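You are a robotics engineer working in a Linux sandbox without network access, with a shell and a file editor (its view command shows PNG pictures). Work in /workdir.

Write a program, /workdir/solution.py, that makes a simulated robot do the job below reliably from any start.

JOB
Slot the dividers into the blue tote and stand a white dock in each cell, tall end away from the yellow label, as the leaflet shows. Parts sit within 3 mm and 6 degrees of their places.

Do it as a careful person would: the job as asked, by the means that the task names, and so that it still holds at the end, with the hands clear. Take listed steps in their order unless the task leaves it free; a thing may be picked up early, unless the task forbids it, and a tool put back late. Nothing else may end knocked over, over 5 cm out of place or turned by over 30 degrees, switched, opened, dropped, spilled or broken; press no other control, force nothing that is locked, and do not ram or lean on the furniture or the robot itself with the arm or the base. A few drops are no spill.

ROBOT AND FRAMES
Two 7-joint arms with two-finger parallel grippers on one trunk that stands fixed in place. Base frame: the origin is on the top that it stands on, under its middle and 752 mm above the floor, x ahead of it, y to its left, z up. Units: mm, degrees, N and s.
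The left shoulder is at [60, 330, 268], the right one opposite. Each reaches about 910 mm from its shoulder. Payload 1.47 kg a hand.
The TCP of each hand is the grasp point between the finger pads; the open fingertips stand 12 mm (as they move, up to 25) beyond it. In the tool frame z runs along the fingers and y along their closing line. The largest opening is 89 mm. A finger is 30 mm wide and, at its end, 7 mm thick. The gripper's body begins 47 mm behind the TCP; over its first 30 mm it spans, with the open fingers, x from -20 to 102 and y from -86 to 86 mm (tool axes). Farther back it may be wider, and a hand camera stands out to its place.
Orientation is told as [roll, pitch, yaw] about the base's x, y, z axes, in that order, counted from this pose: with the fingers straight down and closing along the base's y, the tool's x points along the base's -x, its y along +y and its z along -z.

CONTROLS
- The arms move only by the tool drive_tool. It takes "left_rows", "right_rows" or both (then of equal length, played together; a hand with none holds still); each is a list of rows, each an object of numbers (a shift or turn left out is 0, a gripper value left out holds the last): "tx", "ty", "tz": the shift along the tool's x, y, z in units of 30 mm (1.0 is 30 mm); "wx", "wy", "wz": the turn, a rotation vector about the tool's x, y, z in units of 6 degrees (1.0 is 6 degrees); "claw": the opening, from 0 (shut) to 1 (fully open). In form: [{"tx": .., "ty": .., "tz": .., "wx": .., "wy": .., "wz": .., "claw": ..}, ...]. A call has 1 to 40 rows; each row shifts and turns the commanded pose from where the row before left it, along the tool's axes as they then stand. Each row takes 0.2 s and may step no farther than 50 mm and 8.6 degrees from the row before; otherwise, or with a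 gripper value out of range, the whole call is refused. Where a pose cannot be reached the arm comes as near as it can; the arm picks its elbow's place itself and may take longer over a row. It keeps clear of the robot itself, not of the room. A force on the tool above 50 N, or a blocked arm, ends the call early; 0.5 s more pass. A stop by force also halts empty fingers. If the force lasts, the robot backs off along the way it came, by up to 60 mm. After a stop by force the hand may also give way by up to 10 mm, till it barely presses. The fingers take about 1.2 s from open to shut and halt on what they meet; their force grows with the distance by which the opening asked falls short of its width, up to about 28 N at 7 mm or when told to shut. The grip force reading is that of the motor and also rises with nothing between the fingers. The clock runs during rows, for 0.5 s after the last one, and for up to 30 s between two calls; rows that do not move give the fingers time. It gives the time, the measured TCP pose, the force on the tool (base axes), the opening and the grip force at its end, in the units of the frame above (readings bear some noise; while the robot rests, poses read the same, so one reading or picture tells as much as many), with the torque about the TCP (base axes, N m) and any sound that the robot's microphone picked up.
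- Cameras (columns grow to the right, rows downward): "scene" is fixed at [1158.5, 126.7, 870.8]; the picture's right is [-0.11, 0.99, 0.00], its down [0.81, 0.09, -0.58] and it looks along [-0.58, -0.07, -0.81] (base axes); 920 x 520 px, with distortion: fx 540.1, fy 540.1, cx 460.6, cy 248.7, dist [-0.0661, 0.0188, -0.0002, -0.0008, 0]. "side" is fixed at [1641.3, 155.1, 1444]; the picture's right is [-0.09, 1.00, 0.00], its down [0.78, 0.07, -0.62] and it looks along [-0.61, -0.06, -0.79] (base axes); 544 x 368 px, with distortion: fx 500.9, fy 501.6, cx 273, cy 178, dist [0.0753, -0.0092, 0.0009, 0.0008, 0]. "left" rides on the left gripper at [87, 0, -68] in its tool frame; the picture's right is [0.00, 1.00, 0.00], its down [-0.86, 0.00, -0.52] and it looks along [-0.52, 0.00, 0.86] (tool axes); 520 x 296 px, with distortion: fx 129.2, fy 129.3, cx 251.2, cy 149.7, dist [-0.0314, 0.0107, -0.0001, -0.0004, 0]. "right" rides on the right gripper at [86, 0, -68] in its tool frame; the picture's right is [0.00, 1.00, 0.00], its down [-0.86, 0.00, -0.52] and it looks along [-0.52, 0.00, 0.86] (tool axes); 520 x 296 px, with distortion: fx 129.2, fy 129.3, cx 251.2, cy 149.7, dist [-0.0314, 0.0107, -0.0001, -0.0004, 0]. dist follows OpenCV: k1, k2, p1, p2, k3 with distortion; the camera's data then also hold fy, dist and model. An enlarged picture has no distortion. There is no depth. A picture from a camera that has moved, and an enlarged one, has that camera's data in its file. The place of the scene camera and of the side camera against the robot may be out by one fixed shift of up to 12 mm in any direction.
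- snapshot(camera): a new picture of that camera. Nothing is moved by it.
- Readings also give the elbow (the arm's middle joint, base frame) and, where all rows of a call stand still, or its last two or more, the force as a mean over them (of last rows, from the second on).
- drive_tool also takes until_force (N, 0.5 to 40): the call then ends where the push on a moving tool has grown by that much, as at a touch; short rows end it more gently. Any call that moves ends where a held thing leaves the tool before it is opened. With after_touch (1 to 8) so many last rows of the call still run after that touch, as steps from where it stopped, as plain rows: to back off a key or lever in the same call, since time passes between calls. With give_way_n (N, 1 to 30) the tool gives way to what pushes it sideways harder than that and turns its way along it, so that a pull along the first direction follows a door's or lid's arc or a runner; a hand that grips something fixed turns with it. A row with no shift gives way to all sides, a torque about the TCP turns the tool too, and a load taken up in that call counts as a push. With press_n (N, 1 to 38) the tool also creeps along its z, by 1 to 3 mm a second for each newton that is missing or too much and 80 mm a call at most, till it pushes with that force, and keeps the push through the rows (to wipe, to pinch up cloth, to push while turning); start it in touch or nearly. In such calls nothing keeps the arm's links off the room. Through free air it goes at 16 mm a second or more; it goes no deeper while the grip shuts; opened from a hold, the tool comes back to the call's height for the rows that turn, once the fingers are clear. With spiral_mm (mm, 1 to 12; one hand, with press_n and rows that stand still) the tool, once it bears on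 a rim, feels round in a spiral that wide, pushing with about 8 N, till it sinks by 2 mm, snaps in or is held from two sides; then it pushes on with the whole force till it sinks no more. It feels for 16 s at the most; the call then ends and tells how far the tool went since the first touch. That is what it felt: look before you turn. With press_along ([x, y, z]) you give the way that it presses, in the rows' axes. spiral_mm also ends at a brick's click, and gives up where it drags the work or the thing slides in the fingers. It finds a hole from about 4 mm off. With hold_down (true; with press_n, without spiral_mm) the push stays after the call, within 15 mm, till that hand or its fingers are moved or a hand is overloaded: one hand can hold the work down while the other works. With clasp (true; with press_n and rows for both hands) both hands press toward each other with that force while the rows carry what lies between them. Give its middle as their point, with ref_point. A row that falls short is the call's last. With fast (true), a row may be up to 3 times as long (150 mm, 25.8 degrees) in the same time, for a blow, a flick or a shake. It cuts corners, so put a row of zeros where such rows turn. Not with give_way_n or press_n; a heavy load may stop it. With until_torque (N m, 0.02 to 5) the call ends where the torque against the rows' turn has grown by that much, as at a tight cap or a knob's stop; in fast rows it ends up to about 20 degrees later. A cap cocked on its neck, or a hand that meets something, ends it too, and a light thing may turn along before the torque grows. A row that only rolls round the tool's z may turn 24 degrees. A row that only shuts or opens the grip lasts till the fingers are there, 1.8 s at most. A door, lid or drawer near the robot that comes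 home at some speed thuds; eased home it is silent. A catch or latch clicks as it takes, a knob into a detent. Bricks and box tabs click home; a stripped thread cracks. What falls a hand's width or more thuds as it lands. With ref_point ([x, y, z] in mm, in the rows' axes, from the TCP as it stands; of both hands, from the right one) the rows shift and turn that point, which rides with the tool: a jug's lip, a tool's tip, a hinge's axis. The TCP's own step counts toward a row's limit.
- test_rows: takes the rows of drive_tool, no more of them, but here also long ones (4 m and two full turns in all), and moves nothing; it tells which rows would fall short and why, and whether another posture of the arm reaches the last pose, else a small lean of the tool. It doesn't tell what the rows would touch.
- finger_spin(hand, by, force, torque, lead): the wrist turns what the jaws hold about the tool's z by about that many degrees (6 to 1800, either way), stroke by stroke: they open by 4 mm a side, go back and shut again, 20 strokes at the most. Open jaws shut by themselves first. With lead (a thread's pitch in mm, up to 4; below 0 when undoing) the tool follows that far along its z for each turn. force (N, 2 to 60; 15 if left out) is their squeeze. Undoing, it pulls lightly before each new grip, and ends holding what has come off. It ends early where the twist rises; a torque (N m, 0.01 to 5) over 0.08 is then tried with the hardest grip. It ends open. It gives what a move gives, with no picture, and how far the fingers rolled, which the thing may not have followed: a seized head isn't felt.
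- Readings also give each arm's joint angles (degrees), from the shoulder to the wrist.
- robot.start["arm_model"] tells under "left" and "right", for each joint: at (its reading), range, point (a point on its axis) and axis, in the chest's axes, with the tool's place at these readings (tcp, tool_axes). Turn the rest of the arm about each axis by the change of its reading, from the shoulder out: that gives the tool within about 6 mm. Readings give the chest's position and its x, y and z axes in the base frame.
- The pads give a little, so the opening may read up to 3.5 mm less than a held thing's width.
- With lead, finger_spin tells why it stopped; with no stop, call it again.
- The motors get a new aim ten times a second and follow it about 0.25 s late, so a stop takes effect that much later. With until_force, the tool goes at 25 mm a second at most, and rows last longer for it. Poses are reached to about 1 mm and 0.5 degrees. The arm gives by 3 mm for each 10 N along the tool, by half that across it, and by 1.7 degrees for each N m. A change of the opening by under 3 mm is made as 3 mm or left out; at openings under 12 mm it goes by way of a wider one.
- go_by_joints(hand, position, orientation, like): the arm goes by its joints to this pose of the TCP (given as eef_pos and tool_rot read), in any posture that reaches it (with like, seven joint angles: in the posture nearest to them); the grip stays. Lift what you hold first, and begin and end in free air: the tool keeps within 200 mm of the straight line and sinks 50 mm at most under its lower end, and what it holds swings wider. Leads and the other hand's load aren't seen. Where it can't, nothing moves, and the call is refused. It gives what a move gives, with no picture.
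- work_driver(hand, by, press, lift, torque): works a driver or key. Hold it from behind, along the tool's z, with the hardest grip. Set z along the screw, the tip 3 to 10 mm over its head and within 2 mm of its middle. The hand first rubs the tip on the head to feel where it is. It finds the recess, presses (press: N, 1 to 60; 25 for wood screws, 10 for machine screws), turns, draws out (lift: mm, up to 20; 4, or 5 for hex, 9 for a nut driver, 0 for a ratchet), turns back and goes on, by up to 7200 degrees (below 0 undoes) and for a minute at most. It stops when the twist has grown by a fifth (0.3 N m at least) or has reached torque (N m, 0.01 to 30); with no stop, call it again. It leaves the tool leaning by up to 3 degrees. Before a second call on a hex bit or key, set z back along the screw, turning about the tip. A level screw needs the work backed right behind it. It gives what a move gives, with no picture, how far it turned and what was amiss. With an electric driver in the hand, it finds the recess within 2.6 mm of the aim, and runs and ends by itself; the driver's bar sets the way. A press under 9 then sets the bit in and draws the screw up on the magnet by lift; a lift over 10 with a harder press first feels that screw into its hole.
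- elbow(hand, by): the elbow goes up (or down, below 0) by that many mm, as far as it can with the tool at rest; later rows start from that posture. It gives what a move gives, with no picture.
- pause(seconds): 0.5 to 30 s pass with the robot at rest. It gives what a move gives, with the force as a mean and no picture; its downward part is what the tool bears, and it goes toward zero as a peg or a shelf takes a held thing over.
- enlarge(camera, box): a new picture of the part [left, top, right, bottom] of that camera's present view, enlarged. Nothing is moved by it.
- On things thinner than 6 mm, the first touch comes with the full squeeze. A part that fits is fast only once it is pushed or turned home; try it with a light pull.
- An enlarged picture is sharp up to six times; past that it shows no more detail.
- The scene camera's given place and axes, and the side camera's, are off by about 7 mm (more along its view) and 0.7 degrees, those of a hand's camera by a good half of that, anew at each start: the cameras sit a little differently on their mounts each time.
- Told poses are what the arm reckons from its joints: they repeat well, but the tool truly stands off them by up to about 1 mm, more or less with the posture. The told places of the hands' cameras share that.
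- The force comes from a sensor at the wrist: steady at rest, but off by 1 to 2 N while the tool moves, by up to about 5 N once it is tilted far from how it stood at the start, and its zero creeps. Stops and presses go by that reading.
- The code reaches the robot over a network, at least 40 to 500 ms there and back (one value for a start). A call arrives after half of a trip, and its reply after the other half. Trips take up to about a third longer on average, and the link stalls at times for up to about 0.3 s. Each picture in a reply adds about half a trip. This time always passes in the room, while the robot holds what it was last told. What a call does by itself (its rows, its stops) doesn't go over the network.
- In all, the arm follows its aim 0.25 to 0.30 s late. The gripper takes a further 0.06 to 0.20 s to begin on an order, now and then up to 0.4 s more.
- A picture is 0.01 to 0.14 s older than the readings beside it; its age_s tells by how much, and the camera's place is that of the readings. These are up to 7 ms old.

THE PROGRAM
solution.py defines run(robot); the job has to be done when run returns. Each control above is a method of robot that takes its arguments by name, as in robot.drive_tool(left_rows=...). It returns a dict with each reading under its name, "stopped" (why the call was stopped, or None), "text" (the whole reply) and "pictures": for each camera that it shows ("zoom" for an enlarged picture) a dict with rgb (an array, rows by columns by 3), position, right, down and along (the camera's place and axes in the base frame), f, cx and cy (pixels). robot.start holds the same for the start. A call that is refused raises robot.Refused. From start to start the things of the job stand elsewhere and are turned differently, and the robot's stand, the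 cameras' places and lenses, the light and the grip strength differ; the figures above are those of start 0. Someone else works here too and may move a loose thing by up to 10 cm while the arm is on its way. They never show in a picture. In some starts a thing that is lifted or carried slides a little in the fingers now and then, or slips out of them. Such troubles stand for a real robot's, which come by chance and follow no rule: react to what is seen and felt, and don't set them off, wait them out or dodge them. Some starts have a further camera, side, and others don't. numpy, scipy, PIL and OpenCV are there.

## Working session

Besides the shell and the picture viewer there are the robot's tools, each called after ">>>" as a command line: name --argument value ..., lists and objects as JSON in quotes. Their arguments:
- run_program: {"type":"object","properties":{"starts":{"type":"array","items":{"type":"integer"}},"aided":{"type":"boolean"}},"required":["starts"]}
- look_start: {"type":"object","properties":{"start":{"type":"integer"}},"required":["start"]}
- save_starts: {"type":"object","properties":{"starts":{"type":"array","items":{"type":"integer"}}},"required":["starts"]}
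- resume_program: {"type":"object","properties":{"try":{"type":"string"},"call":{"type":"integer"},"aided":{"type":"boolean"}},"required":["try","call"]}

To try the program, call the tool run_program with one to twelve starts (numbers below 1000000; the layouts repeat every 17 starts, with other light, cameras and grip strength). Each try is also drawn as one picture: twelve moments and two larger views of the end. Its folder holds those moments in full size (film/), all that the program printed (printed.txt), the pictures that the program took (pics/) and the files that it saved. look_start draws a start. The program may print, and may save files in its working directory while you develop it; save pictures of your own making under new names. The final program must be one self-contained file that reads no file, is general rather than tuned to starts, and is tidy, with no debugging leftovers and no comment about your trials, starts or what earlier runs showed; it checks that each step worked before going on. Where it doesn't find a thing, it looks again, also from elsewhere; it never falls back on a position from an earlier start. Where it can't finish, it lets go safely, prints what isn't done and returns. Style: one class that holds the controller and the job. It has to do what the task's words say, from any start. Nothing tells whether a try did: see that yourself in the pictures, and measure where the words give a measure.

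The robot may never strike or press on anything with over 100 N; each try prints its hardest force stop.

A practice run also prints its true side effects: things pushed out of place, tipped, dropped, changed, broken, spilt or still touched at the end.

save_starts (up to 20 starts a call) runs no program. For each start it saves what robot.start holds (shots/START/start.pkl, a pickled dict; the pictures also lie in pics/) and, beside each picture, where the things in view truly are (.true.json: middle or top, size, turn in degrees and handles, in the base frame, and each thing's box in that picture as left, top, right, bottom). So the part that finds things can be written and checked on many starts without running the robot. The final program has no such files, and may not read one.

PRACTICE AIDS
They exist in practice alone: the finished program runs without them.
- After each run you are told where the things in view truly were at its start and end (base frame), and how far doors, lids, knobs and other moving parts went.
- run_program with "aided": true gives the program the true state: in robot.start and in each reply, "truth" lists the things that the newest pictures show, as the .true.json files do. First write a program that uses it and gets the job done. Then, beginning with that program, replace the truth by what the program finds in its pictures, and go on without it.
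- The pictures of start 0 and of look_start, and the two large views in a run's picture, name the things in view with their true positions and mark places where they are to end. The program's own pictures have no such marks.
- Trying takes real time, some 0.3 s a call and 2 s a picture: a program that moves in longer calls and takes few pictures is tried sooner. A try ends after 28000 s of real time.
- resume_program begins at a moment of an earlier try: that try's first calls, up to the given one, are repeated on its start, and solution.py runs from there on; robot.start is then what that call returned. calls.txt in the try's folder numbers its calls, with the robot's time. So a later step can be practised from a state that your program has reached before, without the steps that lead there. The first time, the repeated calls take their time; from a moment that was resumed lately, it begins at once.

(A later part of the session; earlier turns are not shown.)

View /workdir/v/m0.png

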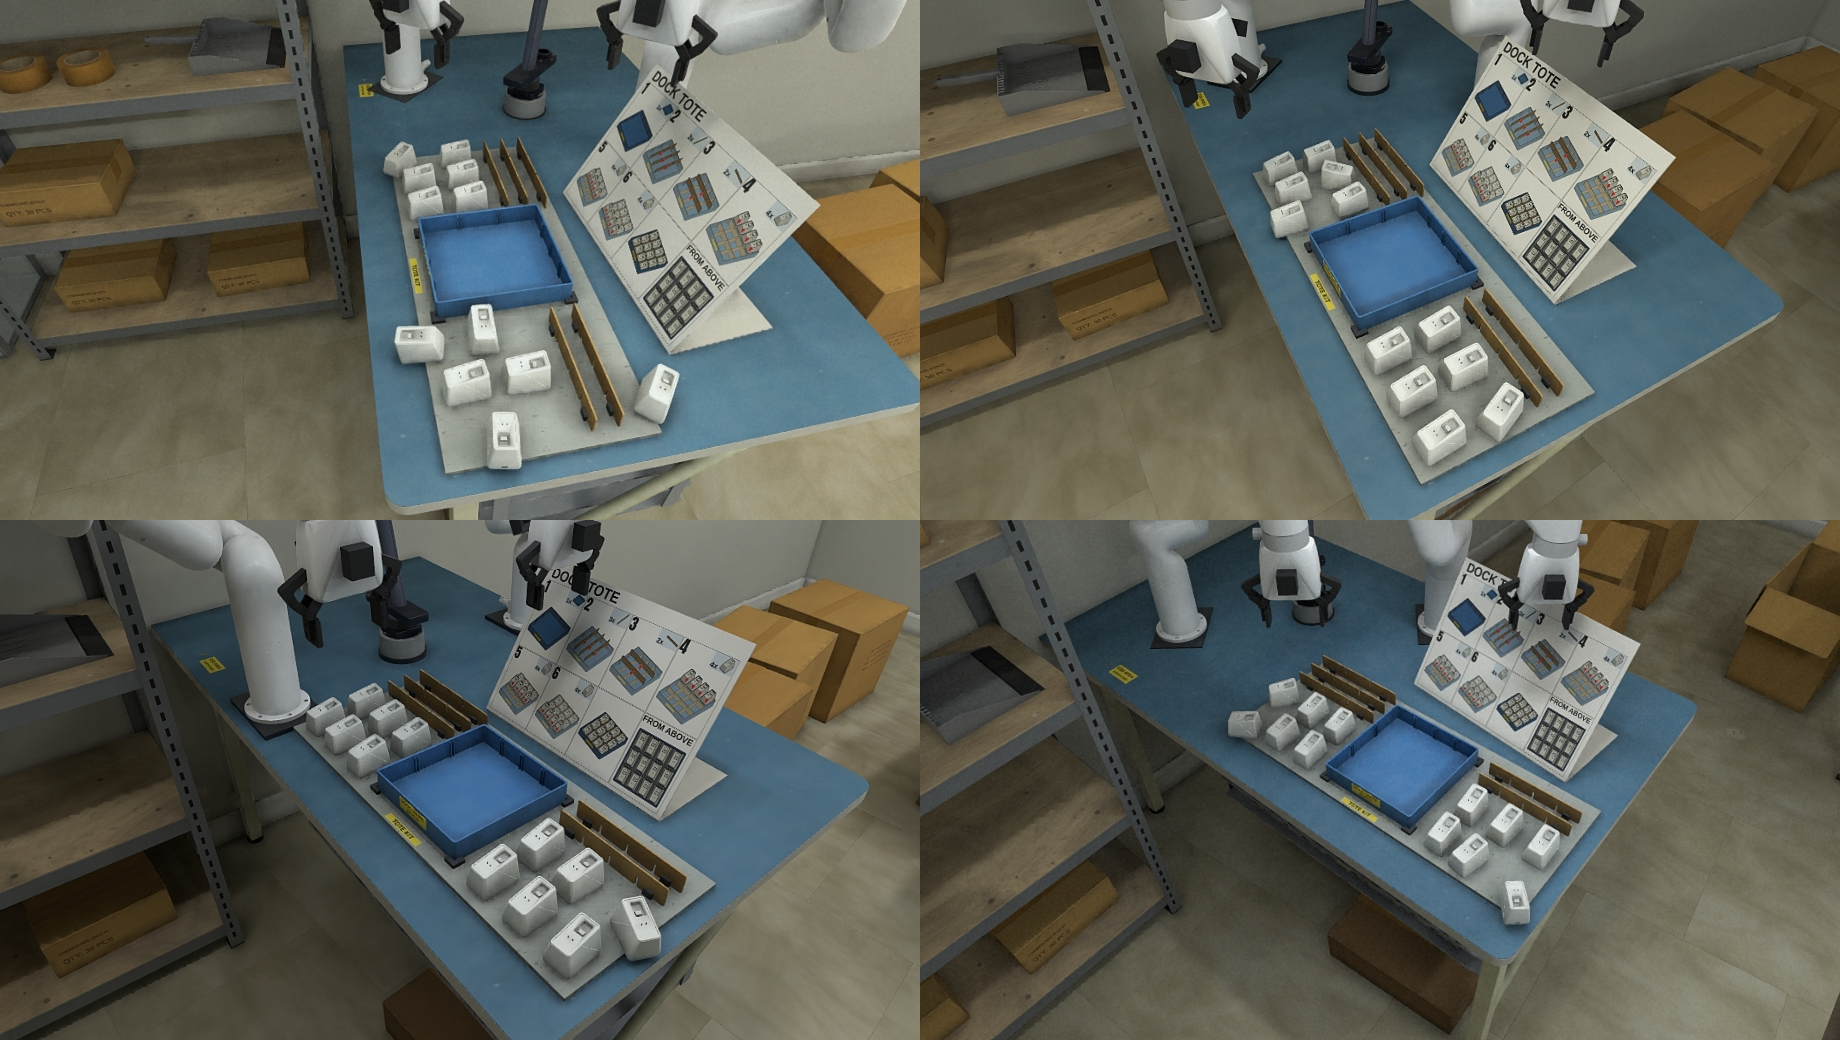

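View /workdir/v/m4.png

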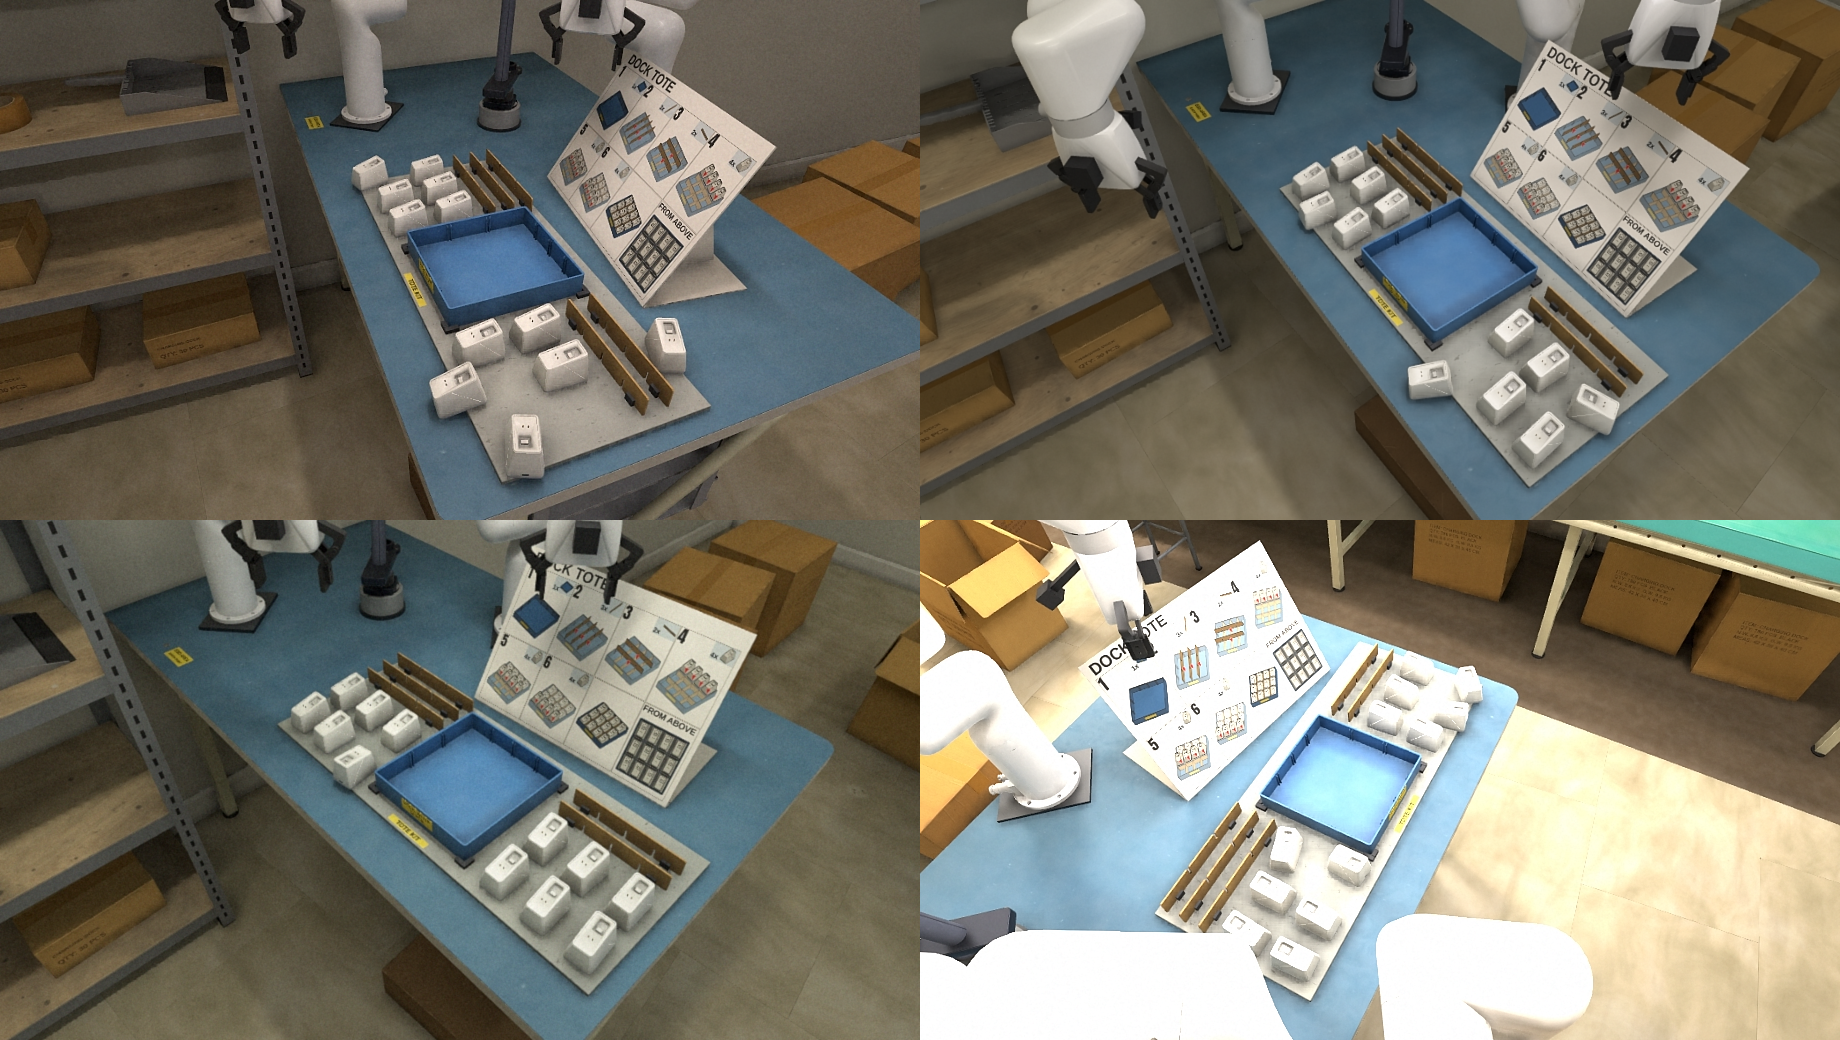

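View /workdir/v/m8.png

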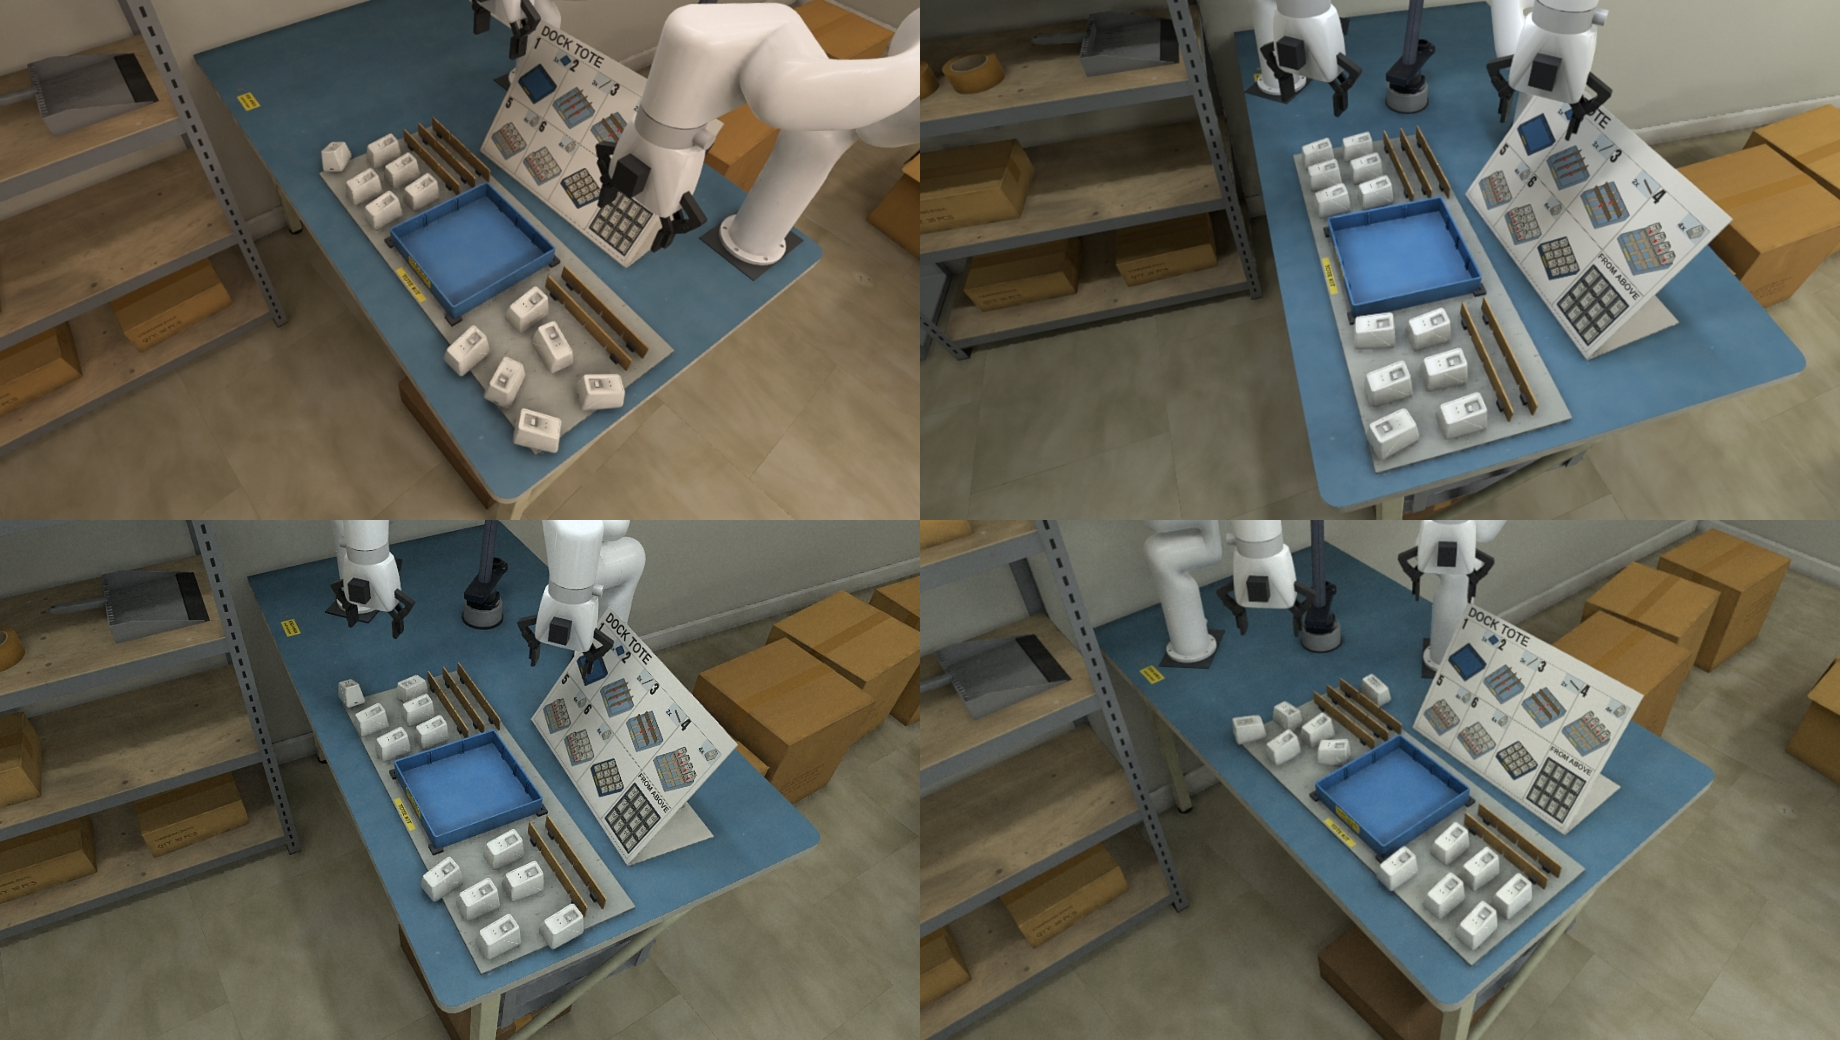

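View /workdir/v/m12.png

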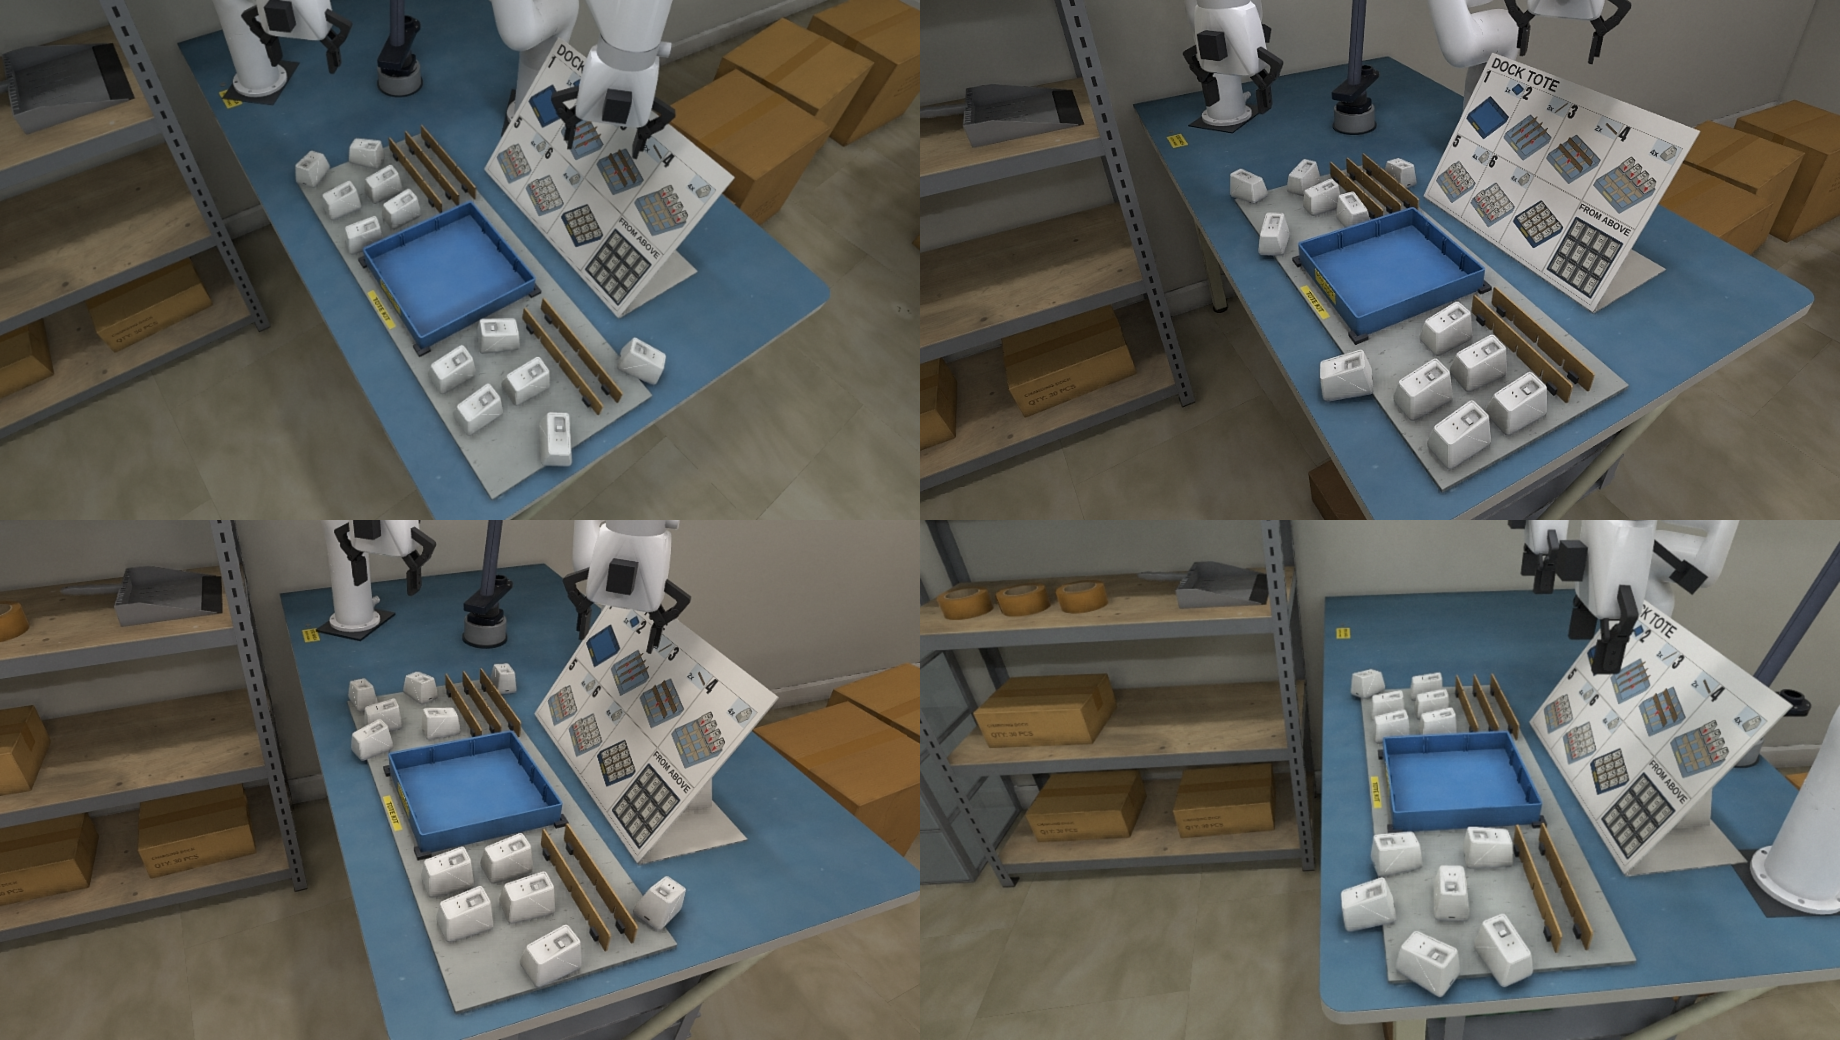

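```bash
cd /workdir && cat > tt.py <<'E'
import json,glob,numpy as np
def truth(i):
    out=[]
    for f in sorted(glob.glob(f'shots/{i}/pics/*.true.json')):
        for t in json.load(open(f))['things']:
            if not any(t['name']==o['name'] and t.get('centre')==o.get('centre') for o in out): out.append(t)
    return out
if __name__=='__main__':
  for i in range(17):
    T=truth(i)
    print('START',i,len(T), set(t['name'] for t in T))
    L=[t for t in T if t['name']=='long divider']; C=[t for t in T if t['name']=='cross divider']
    print('  L',[(t['centre'],t['yaw'],t['tilt']) for t in L])
    print('  C',[(t['centre'],t['yaw'],t['tilt']) for t in C])
    print('  D',[(*[int(x) for x in t['centre']],int(t['yaw']),t['tilt']) for t in T if 'dock' in t['name']])
    print('  sizes',set((t['name'],tuple(t['size'])) for t in T))
E
python3 tt.py
```

```text
START 0 16 {'white charging dock', 'long divider', 'cross divider'}
  L [([318.0, 38.0, 24.0], 38.0, 0), ([295.0, 68.0, 24.0], 38.0, 0), ([271.0, 98.0, 24.0], 38.0, 0)]
  C [([695.0, 335.0, 24.0], 38.0, 180), ([671.0, 365.0, 24.0], 38.0, 180)]
  D [(472, -39, 31, 43, 0), (410, -89, 31, 38, 0), (353, -134, 31, 42, 0), (417, 30, 31, 42, 0), (357, -18, 31, 40, 0), (306, -55, 31, 34, 0), (788, 116, 27, -122, 10), (829, 196, 31, 180, 0), (893, 266, 31, 12, 0), (680, 237, 31, 42, 0), (739, 284, 31, 36, 0)]
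  sizes {('white charging dock', (44.0, 66.0, 48.0)), ('long divider', (217.0, 2.0, 34.0)), ('cross divider', (202.0, 2.0, 34.0))}
START 1 16 {'white charging dock', 'long divider', 'cross divider'}
  L [([313.0, 102.0, 25.0], 44.0, 0), ([287.0, 129.0, 25.0], 44.0, 0), ([260.0, 156.0, 25.0], 44.0, 0)]
  C [([657.0, 437.0, 25.0], 44.0, 180), ([631.0, 464.0, 25.0], 44.0, 180)]
  D [(474, 41, 32, 49, 0), (417, -15, 32, 44, 0), (386, -89, 32, 91, 0), (413, 104, 32, 48, 0), (358, 51, 32, 46, 0), (303, -3, 32, 42, 0), (748, 231, 30, -149, 14), (768, 327, 32, 47, 0), (814, 416, 32, -58, 0), (676, 298, 32, 129, 0), (707, 390, 32, 42, 0)]
  sizes {('white charging dock', (44.0, 66.0, 48.0)), ('long divider', (217.0, 2.0, 34.0)), ('cross divider', (202.0, 2.0, 34.0))}
START 2 16 {'white charging dock', 'long divider', 'cross divider'}
  L [([363.0, 131.0, 18.0], 47.0, 0), ([335.0, 157.0, 18.0], 47.0, 0), ([307.0, 184.0, 18.0], 47.0, 0)]
  C [([692.0, 481.0, 18.0], 47.0, 180), ([664.0, 507.0, 18.0], 47.0, 180)]
  D [(549, 50, 25, 40, 2), (472, 20, 25, 46, 0), (422, -33, 25, 50, 0), (462, 138, 25, 50, 0), (401, 88, 25, -170, 0), (357, 27, 25, 44, 0), (755, 321, 25, 48, 0), (808, 376, 25, 50, 0), (861, 433, 25, 51, 0), (692, 382, 25, 50, 0), (743, 436, 25, 45, 0)]
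  sizes {('white charging dock', (44.0, 66.0, 48.0)), ('long divider', (217.0, 2.0, 34.0)), ('cross divider', (202.0, 2.0, 34.0))}
START 3 16 {'white charging dock', 'long divider', 'cross divider'}
  L [([260.0, -131.0, 17.0], 0.0, 0), ([260.0, -93.0, 17.0], 0.0, 0), ([260.0, -55.0, 17.0], 0.0, 0)]
  C [([740.0, -131.0, 17.0], 0.0, 180), ([740.0, -93.0, 17.0], 0.0, 180)]
  D [(333, -287, 24, 4, 0), (253, -287, 24, 0, 0), (181, -287, 24, 3, 0), (332, -199, 24, 4, 0), (256, -199, 24, 1, 0), (180, -199, 24, -3, 0), (667, -287, 24, 1, 0), (743, -287, 24, 3, 0), (821, -287, 24, 4, 0), (667, -199, 24, 3, 0), (743, -199, 24, -2, 0)]
  sizes {('white charging dock', (44.0, 66.0, 48.0)), ('long divider', (217.0, 2.0, 34.0)), ('cross divider', (202.0, 2.0, 34.0))}
START 4 16 {'white charging dock', 'long divider', 'cross divider'}
  L [([359.0, 72.0, 23.0], 50.0, 0), ([330.0, 97.0, 23.0], 50.0, 0), ([301.0, 121.0, 23.0], 50.0, 0)]
  C [([669.0, 438.0, 23.0], 50.0, 180), ([640.0, 463.0, 23.0], 50.0, 180)]
  D [(525, 27, 31, 54, 0), (473, -34, 31, 49, 0), (446, -116, 31, -9, 0), (457, 84, 31, 53, 0), (408, 25, 31, 51, 0), (349, -42, 31, 14, 0), (741, 282, 31, 51, 0), (788, 324, 31, 39, 0), (883, 393, 30, -89, 2), (674, 339, 31, 53, 0), (723, 397, 31, 48, 0)]
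  sizes {('white charging dock', (44.0, 66.0, 48.0)), ('long divider', (217.0, 2.0, 34.0)), ('cross divider', (202.0, 2.0, 34.0))}
START 5 16 {'white charging dock', 'long divider', 'cross divider'}
  L [([358.0, 35.0, 21.0], 38.0, 0), ([335.0, 65.0, 21.0], 38.0, 0), ([311.0, 95.0, 21.0], 38.0, 0)]
  C [([736.0, 331.0, 21.0], 38.0, 180), ([712.0, 361.0, 21.0], 38.0, 180)]
  D [(512, -43, 28, 43, 0), (449, -92, 28, 38, 0), (382, -176, 28, 56, 0), (457, 26, 28, 42, 0), (397, -21, 28, 39, 0), (337, -68, 28, 35, 0), (775, 163, 28, 39, 0), (859, 157, 25, 33, 14), (702, 415, 28, 105, 0), (721, 233, 28, 42, 0), (780, 279, 28, 36, 0)]
  sizes {('white charging dock', (44.0, 66.0, 48.0)), ('long divider', (217.0, 2.0, 34.0)), ('cross divider', (202.0, 2.0, 34.0))}
START 6 16 {'white charging dock', 'long divider', 'cross divider'}
  L [([340.0, 42.0, 17.0], 42.0, 0), ([315.0, 71.0, 17.0], 42.0, 0), ([290.0, 99.0, 17.0], 42.0, 0)]
  C [([699.0, 361.0, 17.0], 42.0, 180), ([674.0, 389.0, 17.0], 42.0, 180)]
  D [(498, -26, 24, 46, 0), (461, -97, 24, 33, 0), (384, -127, 24, 45, 0), (440, 40, 24, 45, 0), (382, -11, 24, 43, 0), (325, -62, 24, 39, 0), (786, 137, 21, 10, 10), (805, 246, 24, 45, 0), (864, 298, 24, 46, 0), (691, 262, 24, 45, 0), (747, 312, 24, 39, 0)]
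  sizes {('white charging dock', (44.0, 66.0, 48.0)), ('long divider', (217.0, 2.0, 34.0)), ('cross divider', (202.0, 2.0, 34.0))}
START 7 16 {'white charging dock', 'long divider', 'cross divider'}
  L [([368.0, 115.0, 17.0], 50.0, 0), ([339.0, 139.0, 17.0], 50.0, 0), ([310.0, 164.0, 17.0], 50.0, 0)]
  C [([678.0, 481.0, 17.0], 50.0, 180), ([649.0, 506.0, 17.0], 50.0, 180)]
  D [(561, 64, 25, -122, 0), (483, 9, 25, 49, 0), (436, -46, 25, 53, 0), (467, 126, 25, 54, 0), (417, 68, 25, 51, 0), (368, 10, 25, 47, 0), (750, 325, 25, 51, 0), (799, 383, 25, 53, 0), (849, 443, 25, 54, 0), (683, 383, 25, 53, 0), (732, 440, 25, 48, 0)]
  sizes {('white charging dock', (44.0, 66.0, 48.0)), ('long divider', (217.0, 2.0, 34.0)), ('cross divider', (202.0, 2.0, 34.0))}
START 8 16 {'white charging dock', 'long divider', 'cross divider'}
  L [([402.0, 35.0, 20.0], 48.0, 0), ([373.0, 60.0, 20.0], 48.0, 0), ([345.0, 85.0, 20.0], 48.0, 0)]
  C [([723.0, 391.0, 20.0], 48.0, 180), ([694.0, 417.0, 20.0], 48.0, 180)]
  D [(582, 3, 27, -136, 0), (513, -75, 27, 48, 0), (465, -128, 27, 51, 0), (483, 57, 27, -26, 0), (450, -14, 27, 49, 0), (399, -70, 27, 45, 0), (790, 233, 27, 49, 0), (854, 265, 27, -122, 0), (916, 330, 27, -2, 0), (725, 292, 27, 51, 0), (775, 348, 27, 46, 0)]
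  sizes {('white charging dock', (44.0, 66.0, 48.0)), ('long divider', (217.0, 2.0, 34.0)), ('cross divider', (202.0, 2.0, 34.0))}
START 9 16 {'white charging dock', 'long divider', 'cross divider'}
  L [([464.0, -200.0, 24.0], 89.0, 0), ([426.0, -199.0, 24.0], 89.0, 0), ([388.0, -198.0, 24.0], 89.0, 0)]
  C [([473.0, 280.0, 24.0], 89.0, 180), ([435.0, 281.0, 24.0], 89.0, 180)]
  D [(621, -129, 31, 93, 0), (620, -209, 31, 89, 0), (620, -330, 30, -44, 13), (533, -128, 31, 93, 0), (532, -205, 31, 90, 0), (530, -281, 31, 86, 0), (668, 210, 31, 97, 2), (651, 287, 31, -63, 0), (660, 375, 31, -139, 0), (539, 207, 31, 92, 0), (552, 286, 31, 169, 0)]
  sizes {('white charging dock', (44.0, 66.0, 48.0)), ('long divider', (217.0, 2.0, 34.0)), ('cross divider', (202.0, 2.0, 34.0))}
START 10 16 {'white charging dock', 'long divider', 'cross divider'}
  L [([270.0, 98.0, 25.0], 41.0, 0), ([245.0, 127.0, 25.0], 41.0, 0), ([220.0, 156.0, 25.0], 41.0, 0)]
  C [([633.0, 413.0, 25.0], 41.0, 180), ([608.0, 442.0, 25.0], 41.0, 180)]
  D [(428, 28, 32, 45, 0), (367, -24, 32, 41, 0), (313, -71, 32, 44, 0), (370, 95, 32, 45, 0), (312, 45, 32, 42, 0), (254, -5, 32, 38, 0), (663, 238, 32, 28, 0), (737, 298, 32, 44, 0), (803, 336, 32, -124, 0), (623, 315, 32, 44, 0), (679, 364, 32, 39, 0)]
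  sizes {('white charging dock', (44.0, 66.0, 48.0)), ('long divider', (217.0, 2.0, 34.0)), ('cross divider', (202.0, 2.0, 34.0))}
START 11 16 {'white charging dock', 'long divider', 'cross divider'}
  L [([381.0, 60.0, 21.0], 47.0, 0), ([353.0, 86.0, 21.0], 47.0, 0), ([325.0, 112.0, 21.0], 47.0, 0)]
  C [([708.0, 411.0, 21.0], 47.0, 180), ([681.0, 437.0, 21.0], 47.0, 180)]
  D [(544, 7, 28, 51, 0), (495, -69, 28, 52, 0), (428, -157, 26, -40, 15), (480, 67, 28, 51, 0), (428, 11, 28, 48, 0), (368, -31, 28, -112, 0), (810, 233, 28, 59, 2), (825, 307, 28, 50, 0), (878, 364, 28, 51, 0), (709, 312, 28, 50, 0), (760, 367, 28, 45, 0)]
  sizes {('white charging dock', (44.0, 66.0, 48.0)), ('long divider', (217.0, 2.0, 34.0)), ('cross divider', (202.0, 2.0, 34.0))}
START 12 16 {'white charging dock', 'long divider', 'cross divider'}
  L [([341.0, 96.0, 24.0], 45.0, 0), ([315.0, 123.0, 24.0], 45.0, 0), ([288.0, 150.0, 24.0], 45.0, 0)]
  C [([684.0, 433.0, 24.0], 45.0, 180), ([657.0, 460.0, 24.0], 45.0, 180)]
  D [(452, 90, 31, -3, 0), (446, -20, 31, 44, 0), (390, -104, 31, -154, 0), (227, 159, 22, 135, 0), (386, 45, 31, 46, 0), (343, -27, 31, -46, 0), (743, 240, 31, 44, 0), (795, 324, 31, 48, 0), (851, 378, 31, 49, 0), (680, 334, 31, 48, 0), (734, 386, 31, 42, 0)]
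  sizes {('white charging dock', (44.0, 66.0, 48.0)), ('long divider', (217.0, 2.0, 34.0)), ('cross divider', (202.0, 2.0, 34.0))}
START 13 16 {'white charging dock', 'long divider', 'cross divider'}
  L [([319.0, 116.0, 25.0], 43.0, 0), ([293.0, 144.0, 25.0], 43.0, 0), ([268.0, 172.0, 25.0], 43.0, 0)]
  C [([673.0, 440.0, 25.0], 43.0, 180), ([647.0, 468.0, 25.0], 43.0, 180)]
  D [(494, 64, 32, 31, 0), (419, -4, 32, 42, 0), (347, -89, 32, -100, 0), (418, 115, 32, 46, 0), (362, 63, 32, 44, 0), (281, 5, 32, -7, 0), (724, 276, 32, 43, 0), (781, 328, 32, 46, 0), (805, 447, 32, 99, 0), (649, 337, 32, -162, 0), (721, 392, 32, 40, 0)]
  sizes {('white charging dock', (44.0, 66.0, 48.0)), ('long divider', (217.0, 2.0, 34.0)), ('cross divider', (202.0, 2.0, 34.0))}
START 14 16 {'white charging dock', 'long divider', 'cross divider'}
  L [([343.0, 140.0, 23.0], 50.0, 0), ([314.0, 165.0, 23.0], 50.0, 0), ([285.0, 189.0, 23.0], 50.0, 0)]
  C [([654.0, 506.0, 23.0], 50.0, 180), ([625.0, 531.0, 23.0], 50.0, 180)]
  D [(535, 66, 31, 107, 0), (336, 26, 31, 83, 0), (401, -64, 30, 167, 5), (423, 169, 31, 138, 0), (393, 93, 31, 51, 0), (233, 196, 22, -38, 0), (785, 305, 27, 24, 10), (775, 408, 31, 53, 0), (826, 467, 31, 54, 0), (659, 407, 31, 53, 0), (708, 464, 31, 48, 0)]
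  sizes {('white charging dock', (44.0, 66.0, 48.0)), ('long divider', (217.0, 2.0, 34.0)), ('cross divider', (202.0, 2.0, 34.0))}
START 15 16 {'white charging dock', 'long divider', 'cross divider'}
  L [([347.0, 96.0, 20.0], 43.0, 0), ([321.0, 124.0, 20.0], 43.0, 0), ([295.0, 152.0, 20.0], 43.0, 0)]
  C [([700.0, 420.0, 20.0], 43.0, 180), ([675.0, 448.0, 20.0], 43.0, 180)]
  D [(522, -3, 27, 58, 2), (447, -23, 27, 42, 0), (390, -103, 27, -40, 2), (197, 124, 18, -55, 0), (418, 84, 27, -138, 0), (318, -10, 27, -26, 0), (752, 256, 27, 43, 0), (808, 308, 27, 46, 0), (823, 430, 27, 51, 0), (693, 322, 27, 46, 0), (749, 372, 27, 40, 0)]
  sizes {('white charging dock', (44.0, 66.0, 48.0)), ('long divider', (217.0, 2.0, 34.0)), ('cross divider', (202.0, 2.0, 34.0))}
START 16 16 {'white charging dock', 'long divider', 'cross divider'}
  L [([477.0, -132.0, 26.0], 94.0, 0), ([439.0, -134.0, 26.0], 94.0, 0), ([401.0, -137.0, 26.0], 94.0, 0)]
  C [([444.0, 347.0, 26.0], 94.0, 180), ([406.0, 344.0, 26.0], 94.0, 180)]
  D [(627, -48, 33, 98, 0), (633, -128, 33, 94, 0), (674, -232, 33, -43, 4), (540, -55, 33, 98, 0), (545, -131, 33, 95, 0), (550, -207, 33, 91, 0), (626, 289, 33, -74, 0), (667, 380, 29, 96, 10), (594, 470, 33, 52, 0), (496, 281, 33, -87, 0), (557, 363, 33, -4, 0)]
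  sizes {('white charging dock', (44.0, 66.0, 48.0)), ('long divider', (217.0, 2.0, 34.0)), ('cross divider', (202.0, 2.0, 34.0))}
```

>>> look_start --start 9

```text
t: 0.0
left_eef_pos: [451.7, 285.4, 268.5]
left_tool_rot: [-0.1, -0.1, 0.1]
left_wrist_force: [0.0, 0.0, 0.0]
left_wrist_torque: [0.0, 0.0, 0.0]
left_opening: 88.8
left_finger_force: 0.1
left_joint angles: [87.0, -44.7, -61.2, 123.9, -38.3, 83.3, -139.9]
left_elbow: [96.0, 520.1, 494.0]
right_eef_pos: [377.7, -102.9, 325.3]
right_tool_rot: [0.0, 0.0, 0.1]
right_wrist_force: [0.0, 0.0, 0.0]
right_wrist_torque: [0.0, 0.0, 0.0]
right_opening: 88.8
right_finger_force: 0.0
right_joint angles: [53.9, -18.0, -15.6, 118.5, -4.9, 78.9, -140.0]
right_elbow: [47.0, -372.7, 562.0]
chest position: [0.1, -0.3, 268.0]
chest axes: [[1.0, 0.0004, 0.0], [-0.0004, 1.0, 0.0], [0.0, 0.0, 1.0]]
pictures: runs/002_start9/pics/000_scene.png, runs/002_start9/pics/000_right.png, runs/002_start9/pics/000_left.png, runs/002_start9/pics/000_side.png
```

View /workdir/runs/002_start9/pics/000_scene.png

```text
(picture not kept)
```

```bash
cd /workdir && python3 -c "
import cv2, numpy as np
ims=[cv2.imread(f'shots/{i}/pics/000_side.png') for i in (3,8,9,12,16,15)]
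cv2.imwrite('v/s.png',np.vstack([np.hstack(ims[:3]),np.hstack(ims[3:])]))
"
```

```text
(no output)
```

View /workdir/v/s.png

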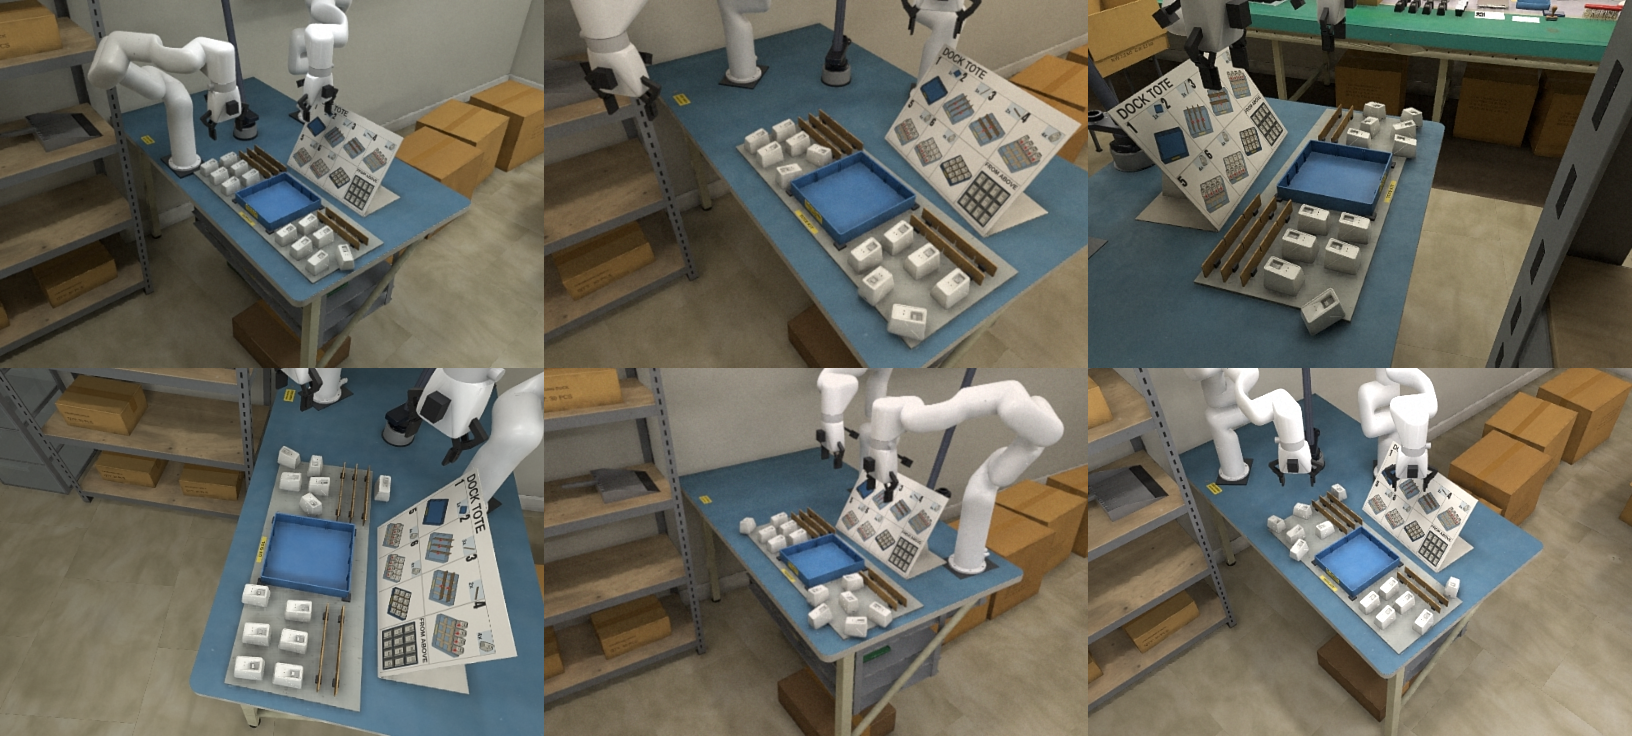

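```bash
cd /workdir && cat > solution.py <<'E'
import pickle, time
def run(robot):
    print(robot.start.keys())
    print(robot.start.get('truth'))
    print([m for m in dir(robot) if not m.startswith('_')])
    for cam, box in [('scene',[480,40,760,310]),('scene',[560,80,700,190]),('scene',[640,110,760,220]),('scene',[490,130,600,230]),('scene',[570,180,710,300]),('scene',[360,195,590,360]),('scene',[400,200,510,270]),('scene',[550,280,700,400]),('scene',[380,140,500,230]),('scene',[530,360,680,470]),('right',[300,0,520,150])]:
        t=time.time()
        r = robot.enlarge(camera=cam, box=box)
        p = r['pictures']['zoom']
        print(r['text'], {k:(v if k!='rgb' else v.shape) for k,v in p.items()}, r.keys(), time.time()-t)
E
```

```text
(no output)
```

>>> run_program --starts '[3]' --aided true

```text
start 3: the program ran to its end; ended at 1 s after 11 calls; force stops 0; side effects: none; picture: runs/003_start3/film.png
truly, at the start (base frame, mm): long divider middle [260.0, -131.0, 17.0], turned 0.0 degrees; long divider middle [260.0, -93.0, 17.0], turned 0.0 degrees; long divider middle [260.0, -55.0, 17.0], turned 0.0 degrees; cross divider middle [740.0, -131.0, 17.0], turned 0.0 degrees; cross divider middle [740.0, -93.0, 17.0], turned 0.0 degrees; white charging dock middle [333.0, -287.0, 24.0], turned 4.0 degrees; white charging dock middle [253.0, -287.0, 24.0], turned 0.0 degrees; white charging dock middle [181.0, -287.0, 24.0], turned 3.0 degrees; white charging dock middle [332.0, -199.0, 24.0], turned 4.0 degrees; white charging dock middle [256.0, -199.0, 24.0], turned 1.0 degrees; white charging dock middle [180.0, -199.0, 24.0], turned -3.0 degrees; white charging dock middle [667.0, -287.0, 24.0], turned 1.0 degrees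; white charging dock middle [743.0, -287.0, 24.0], turned 3.0 degrees; white charging dock middle [821.0, -287.0, 24.0], turned 4.0 degrees; white charging dock middle [667.0, -199.0, 24.0], turned 3.0 degrees; white charging dock middle [743.0, -199.0, 24.0], turned -2.0 degrees
truly, at the end (base frame, mm): long divider middle [260.0, -131.0, 17.0], turned 0.0 degrees; long divider middle [260.0, -93.0, 17.0], turned 0.0 degrees; long divider middle [260.0, -55.0, 17.0], turned 0.0 degrees; cross divider middle [740.0, -131.0, 17.0], turned 0.0 degrees; cross divider middle [740.0, -93.0, 17.0], turned 0.0 degrees; white charging dock middle [333.0, -287.0, 24.0], turned 4.0 degrees; white charging dock middle [253.0, -287.0, 24.0], turned 0.0 degrees; white charging dock middle [181.0, -287.0, 24.0], turned 3.0 degrees; white charging dock middle [332.0, -199.0, 24.0], turned 4.0 degrees; white charging dock middle [256.0, -199.0, 24.0], turned 1.0 degrees; white charging dock middle [180.0, -199.0, 24.0], turned -3.0 degrees; white charging dock middle [667.0, -287.0, 24.0], turned 1.0 degrees; white charging dock middle [743.0, -287.0, 24.0], turned 3.0 degrees; white charging dock middle [821.0, -287.0, 24.0], turned 4.0 degrees; white charging dock middle [667.0, -199.0, 24.0], turned 3.0 degrees; white charging dock middle [743.0, -199.0, 24.0], turned -2.0 degrees
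d cy of its own {'position': array([1125.1, -691.2,  676. ]), 'right': array([0.6043, 0.7967, 0.    ]), 'down': array([ 0.4831, -0.3665, -0.7952]), 'along': array([-0.6335,  0.4805, -0.6064]), 'f': 2017.2, 'cx': 414.5, 'cy': 168.1, 'age_s': 0.023, 'rgb': (518, 920, 3)} dict_keys(['stopped', 'text', '3.12 times; it has an f, cx and cy of its own', 'truth', 'pictures']) 0.6076040267944336
7.39 times; it has an f, cx and cy of its own {'position': array([1125.1, -691.2,  676. ]), 'right': array([0.6043, 0.7967, 0.    ]), 'down': array([ 0.4831, -0.3665, -0.7952]), 'along': array([-0.6335,  0.4805, -0.6064]), 'f': 4772.2, 'cx': 501.3, 'cy': 359.8, 'age_s': 0.036, 'rgb': (518, 920, 3)} dict_keys(['stopped', 'text', '7.39 times; it has an f, cx and cy of its own', 'truth', 'pictures']) 0.5708541870117188
4.24 times; it has an f, cx and cy of its own {'position': array([1125.1, -691.2,  676. ]), 'right': array([0.6043, 0.7967, 0.    ]), 'down': array([ 0.4831, -0.3665, -0.7952]), 'along': array([-0.6335,  0.4805, -0.6064]), 'f': 2742.1, 'cx': -245.0, 'cy': -133.0, 'age_s': 0.036, 'rgb': (518, 920, 3)} dict_keys(['stopped', 'text', '4.24 times; it has an f, cx and cy of its own', 'truth', 'pictures']) 0.6054246425628662
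5.73 times; it has an f, cx and cy of its own {'position': array([1125.1, -691.2,  676. ]), 'right': array([0.6043, 0.7967, 0.    ]), 'down': array([ 0.4831, -0.3665, -0.7952]), 'along': array([-0.6335,  0.4805, -0.6064]), 'f': 3704.0, 'cx': 578.3, 'cy': 624.7, 'age_s': 0.017, 'rgb': (518, 920, 3)} dict_keys(['stopped', 'text', '5.73 times; it has an f, cx and cy of its own', 'truth', 'pictures']) 0.598278284072876
4.57 times; it has an f, cx and cy of its own {'position': array([1125.1, -691.2,  676. ]), 'right': array([0.6043, 0.7967, 0.    ]), 'down': array([ 0.4831, -0.3665, -0.7952]), 'along': array([-0.6335,  0.4805, -0.6064]), 'f': 2954.1, 'cx': -208.9, 'cy': -510.4, 'age_s': 0.03, 'rgb': (518, 920, 3)} dict_keys(['stopped', 'text', '4.57 times; it has an f, cx and cy of its own', 'truth', 'pictures']) 0.5659713745117188
1.92 times; it has an f, cx and cy of its own {'position': array([ 321.7, -337. ,  370. ]), 'right': array([-0.0023,  1.    , -0.0011]), 'down': array([0.8546, 0.0026, 0.5194]), 'along': array([ 5.194e-01,  3.000e-04, -8.546e-01]), 'f': 248.6, 'cx': -35.2, 'cy': 294.5, 'age_s': 0.029, 'rgb': (295, 520, 3)} dict_keys(['stopped', 'text', '1.92 times; it has an f, cx and cy of its own', 'truth', 'pictures']) 0.2677795886993408
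```

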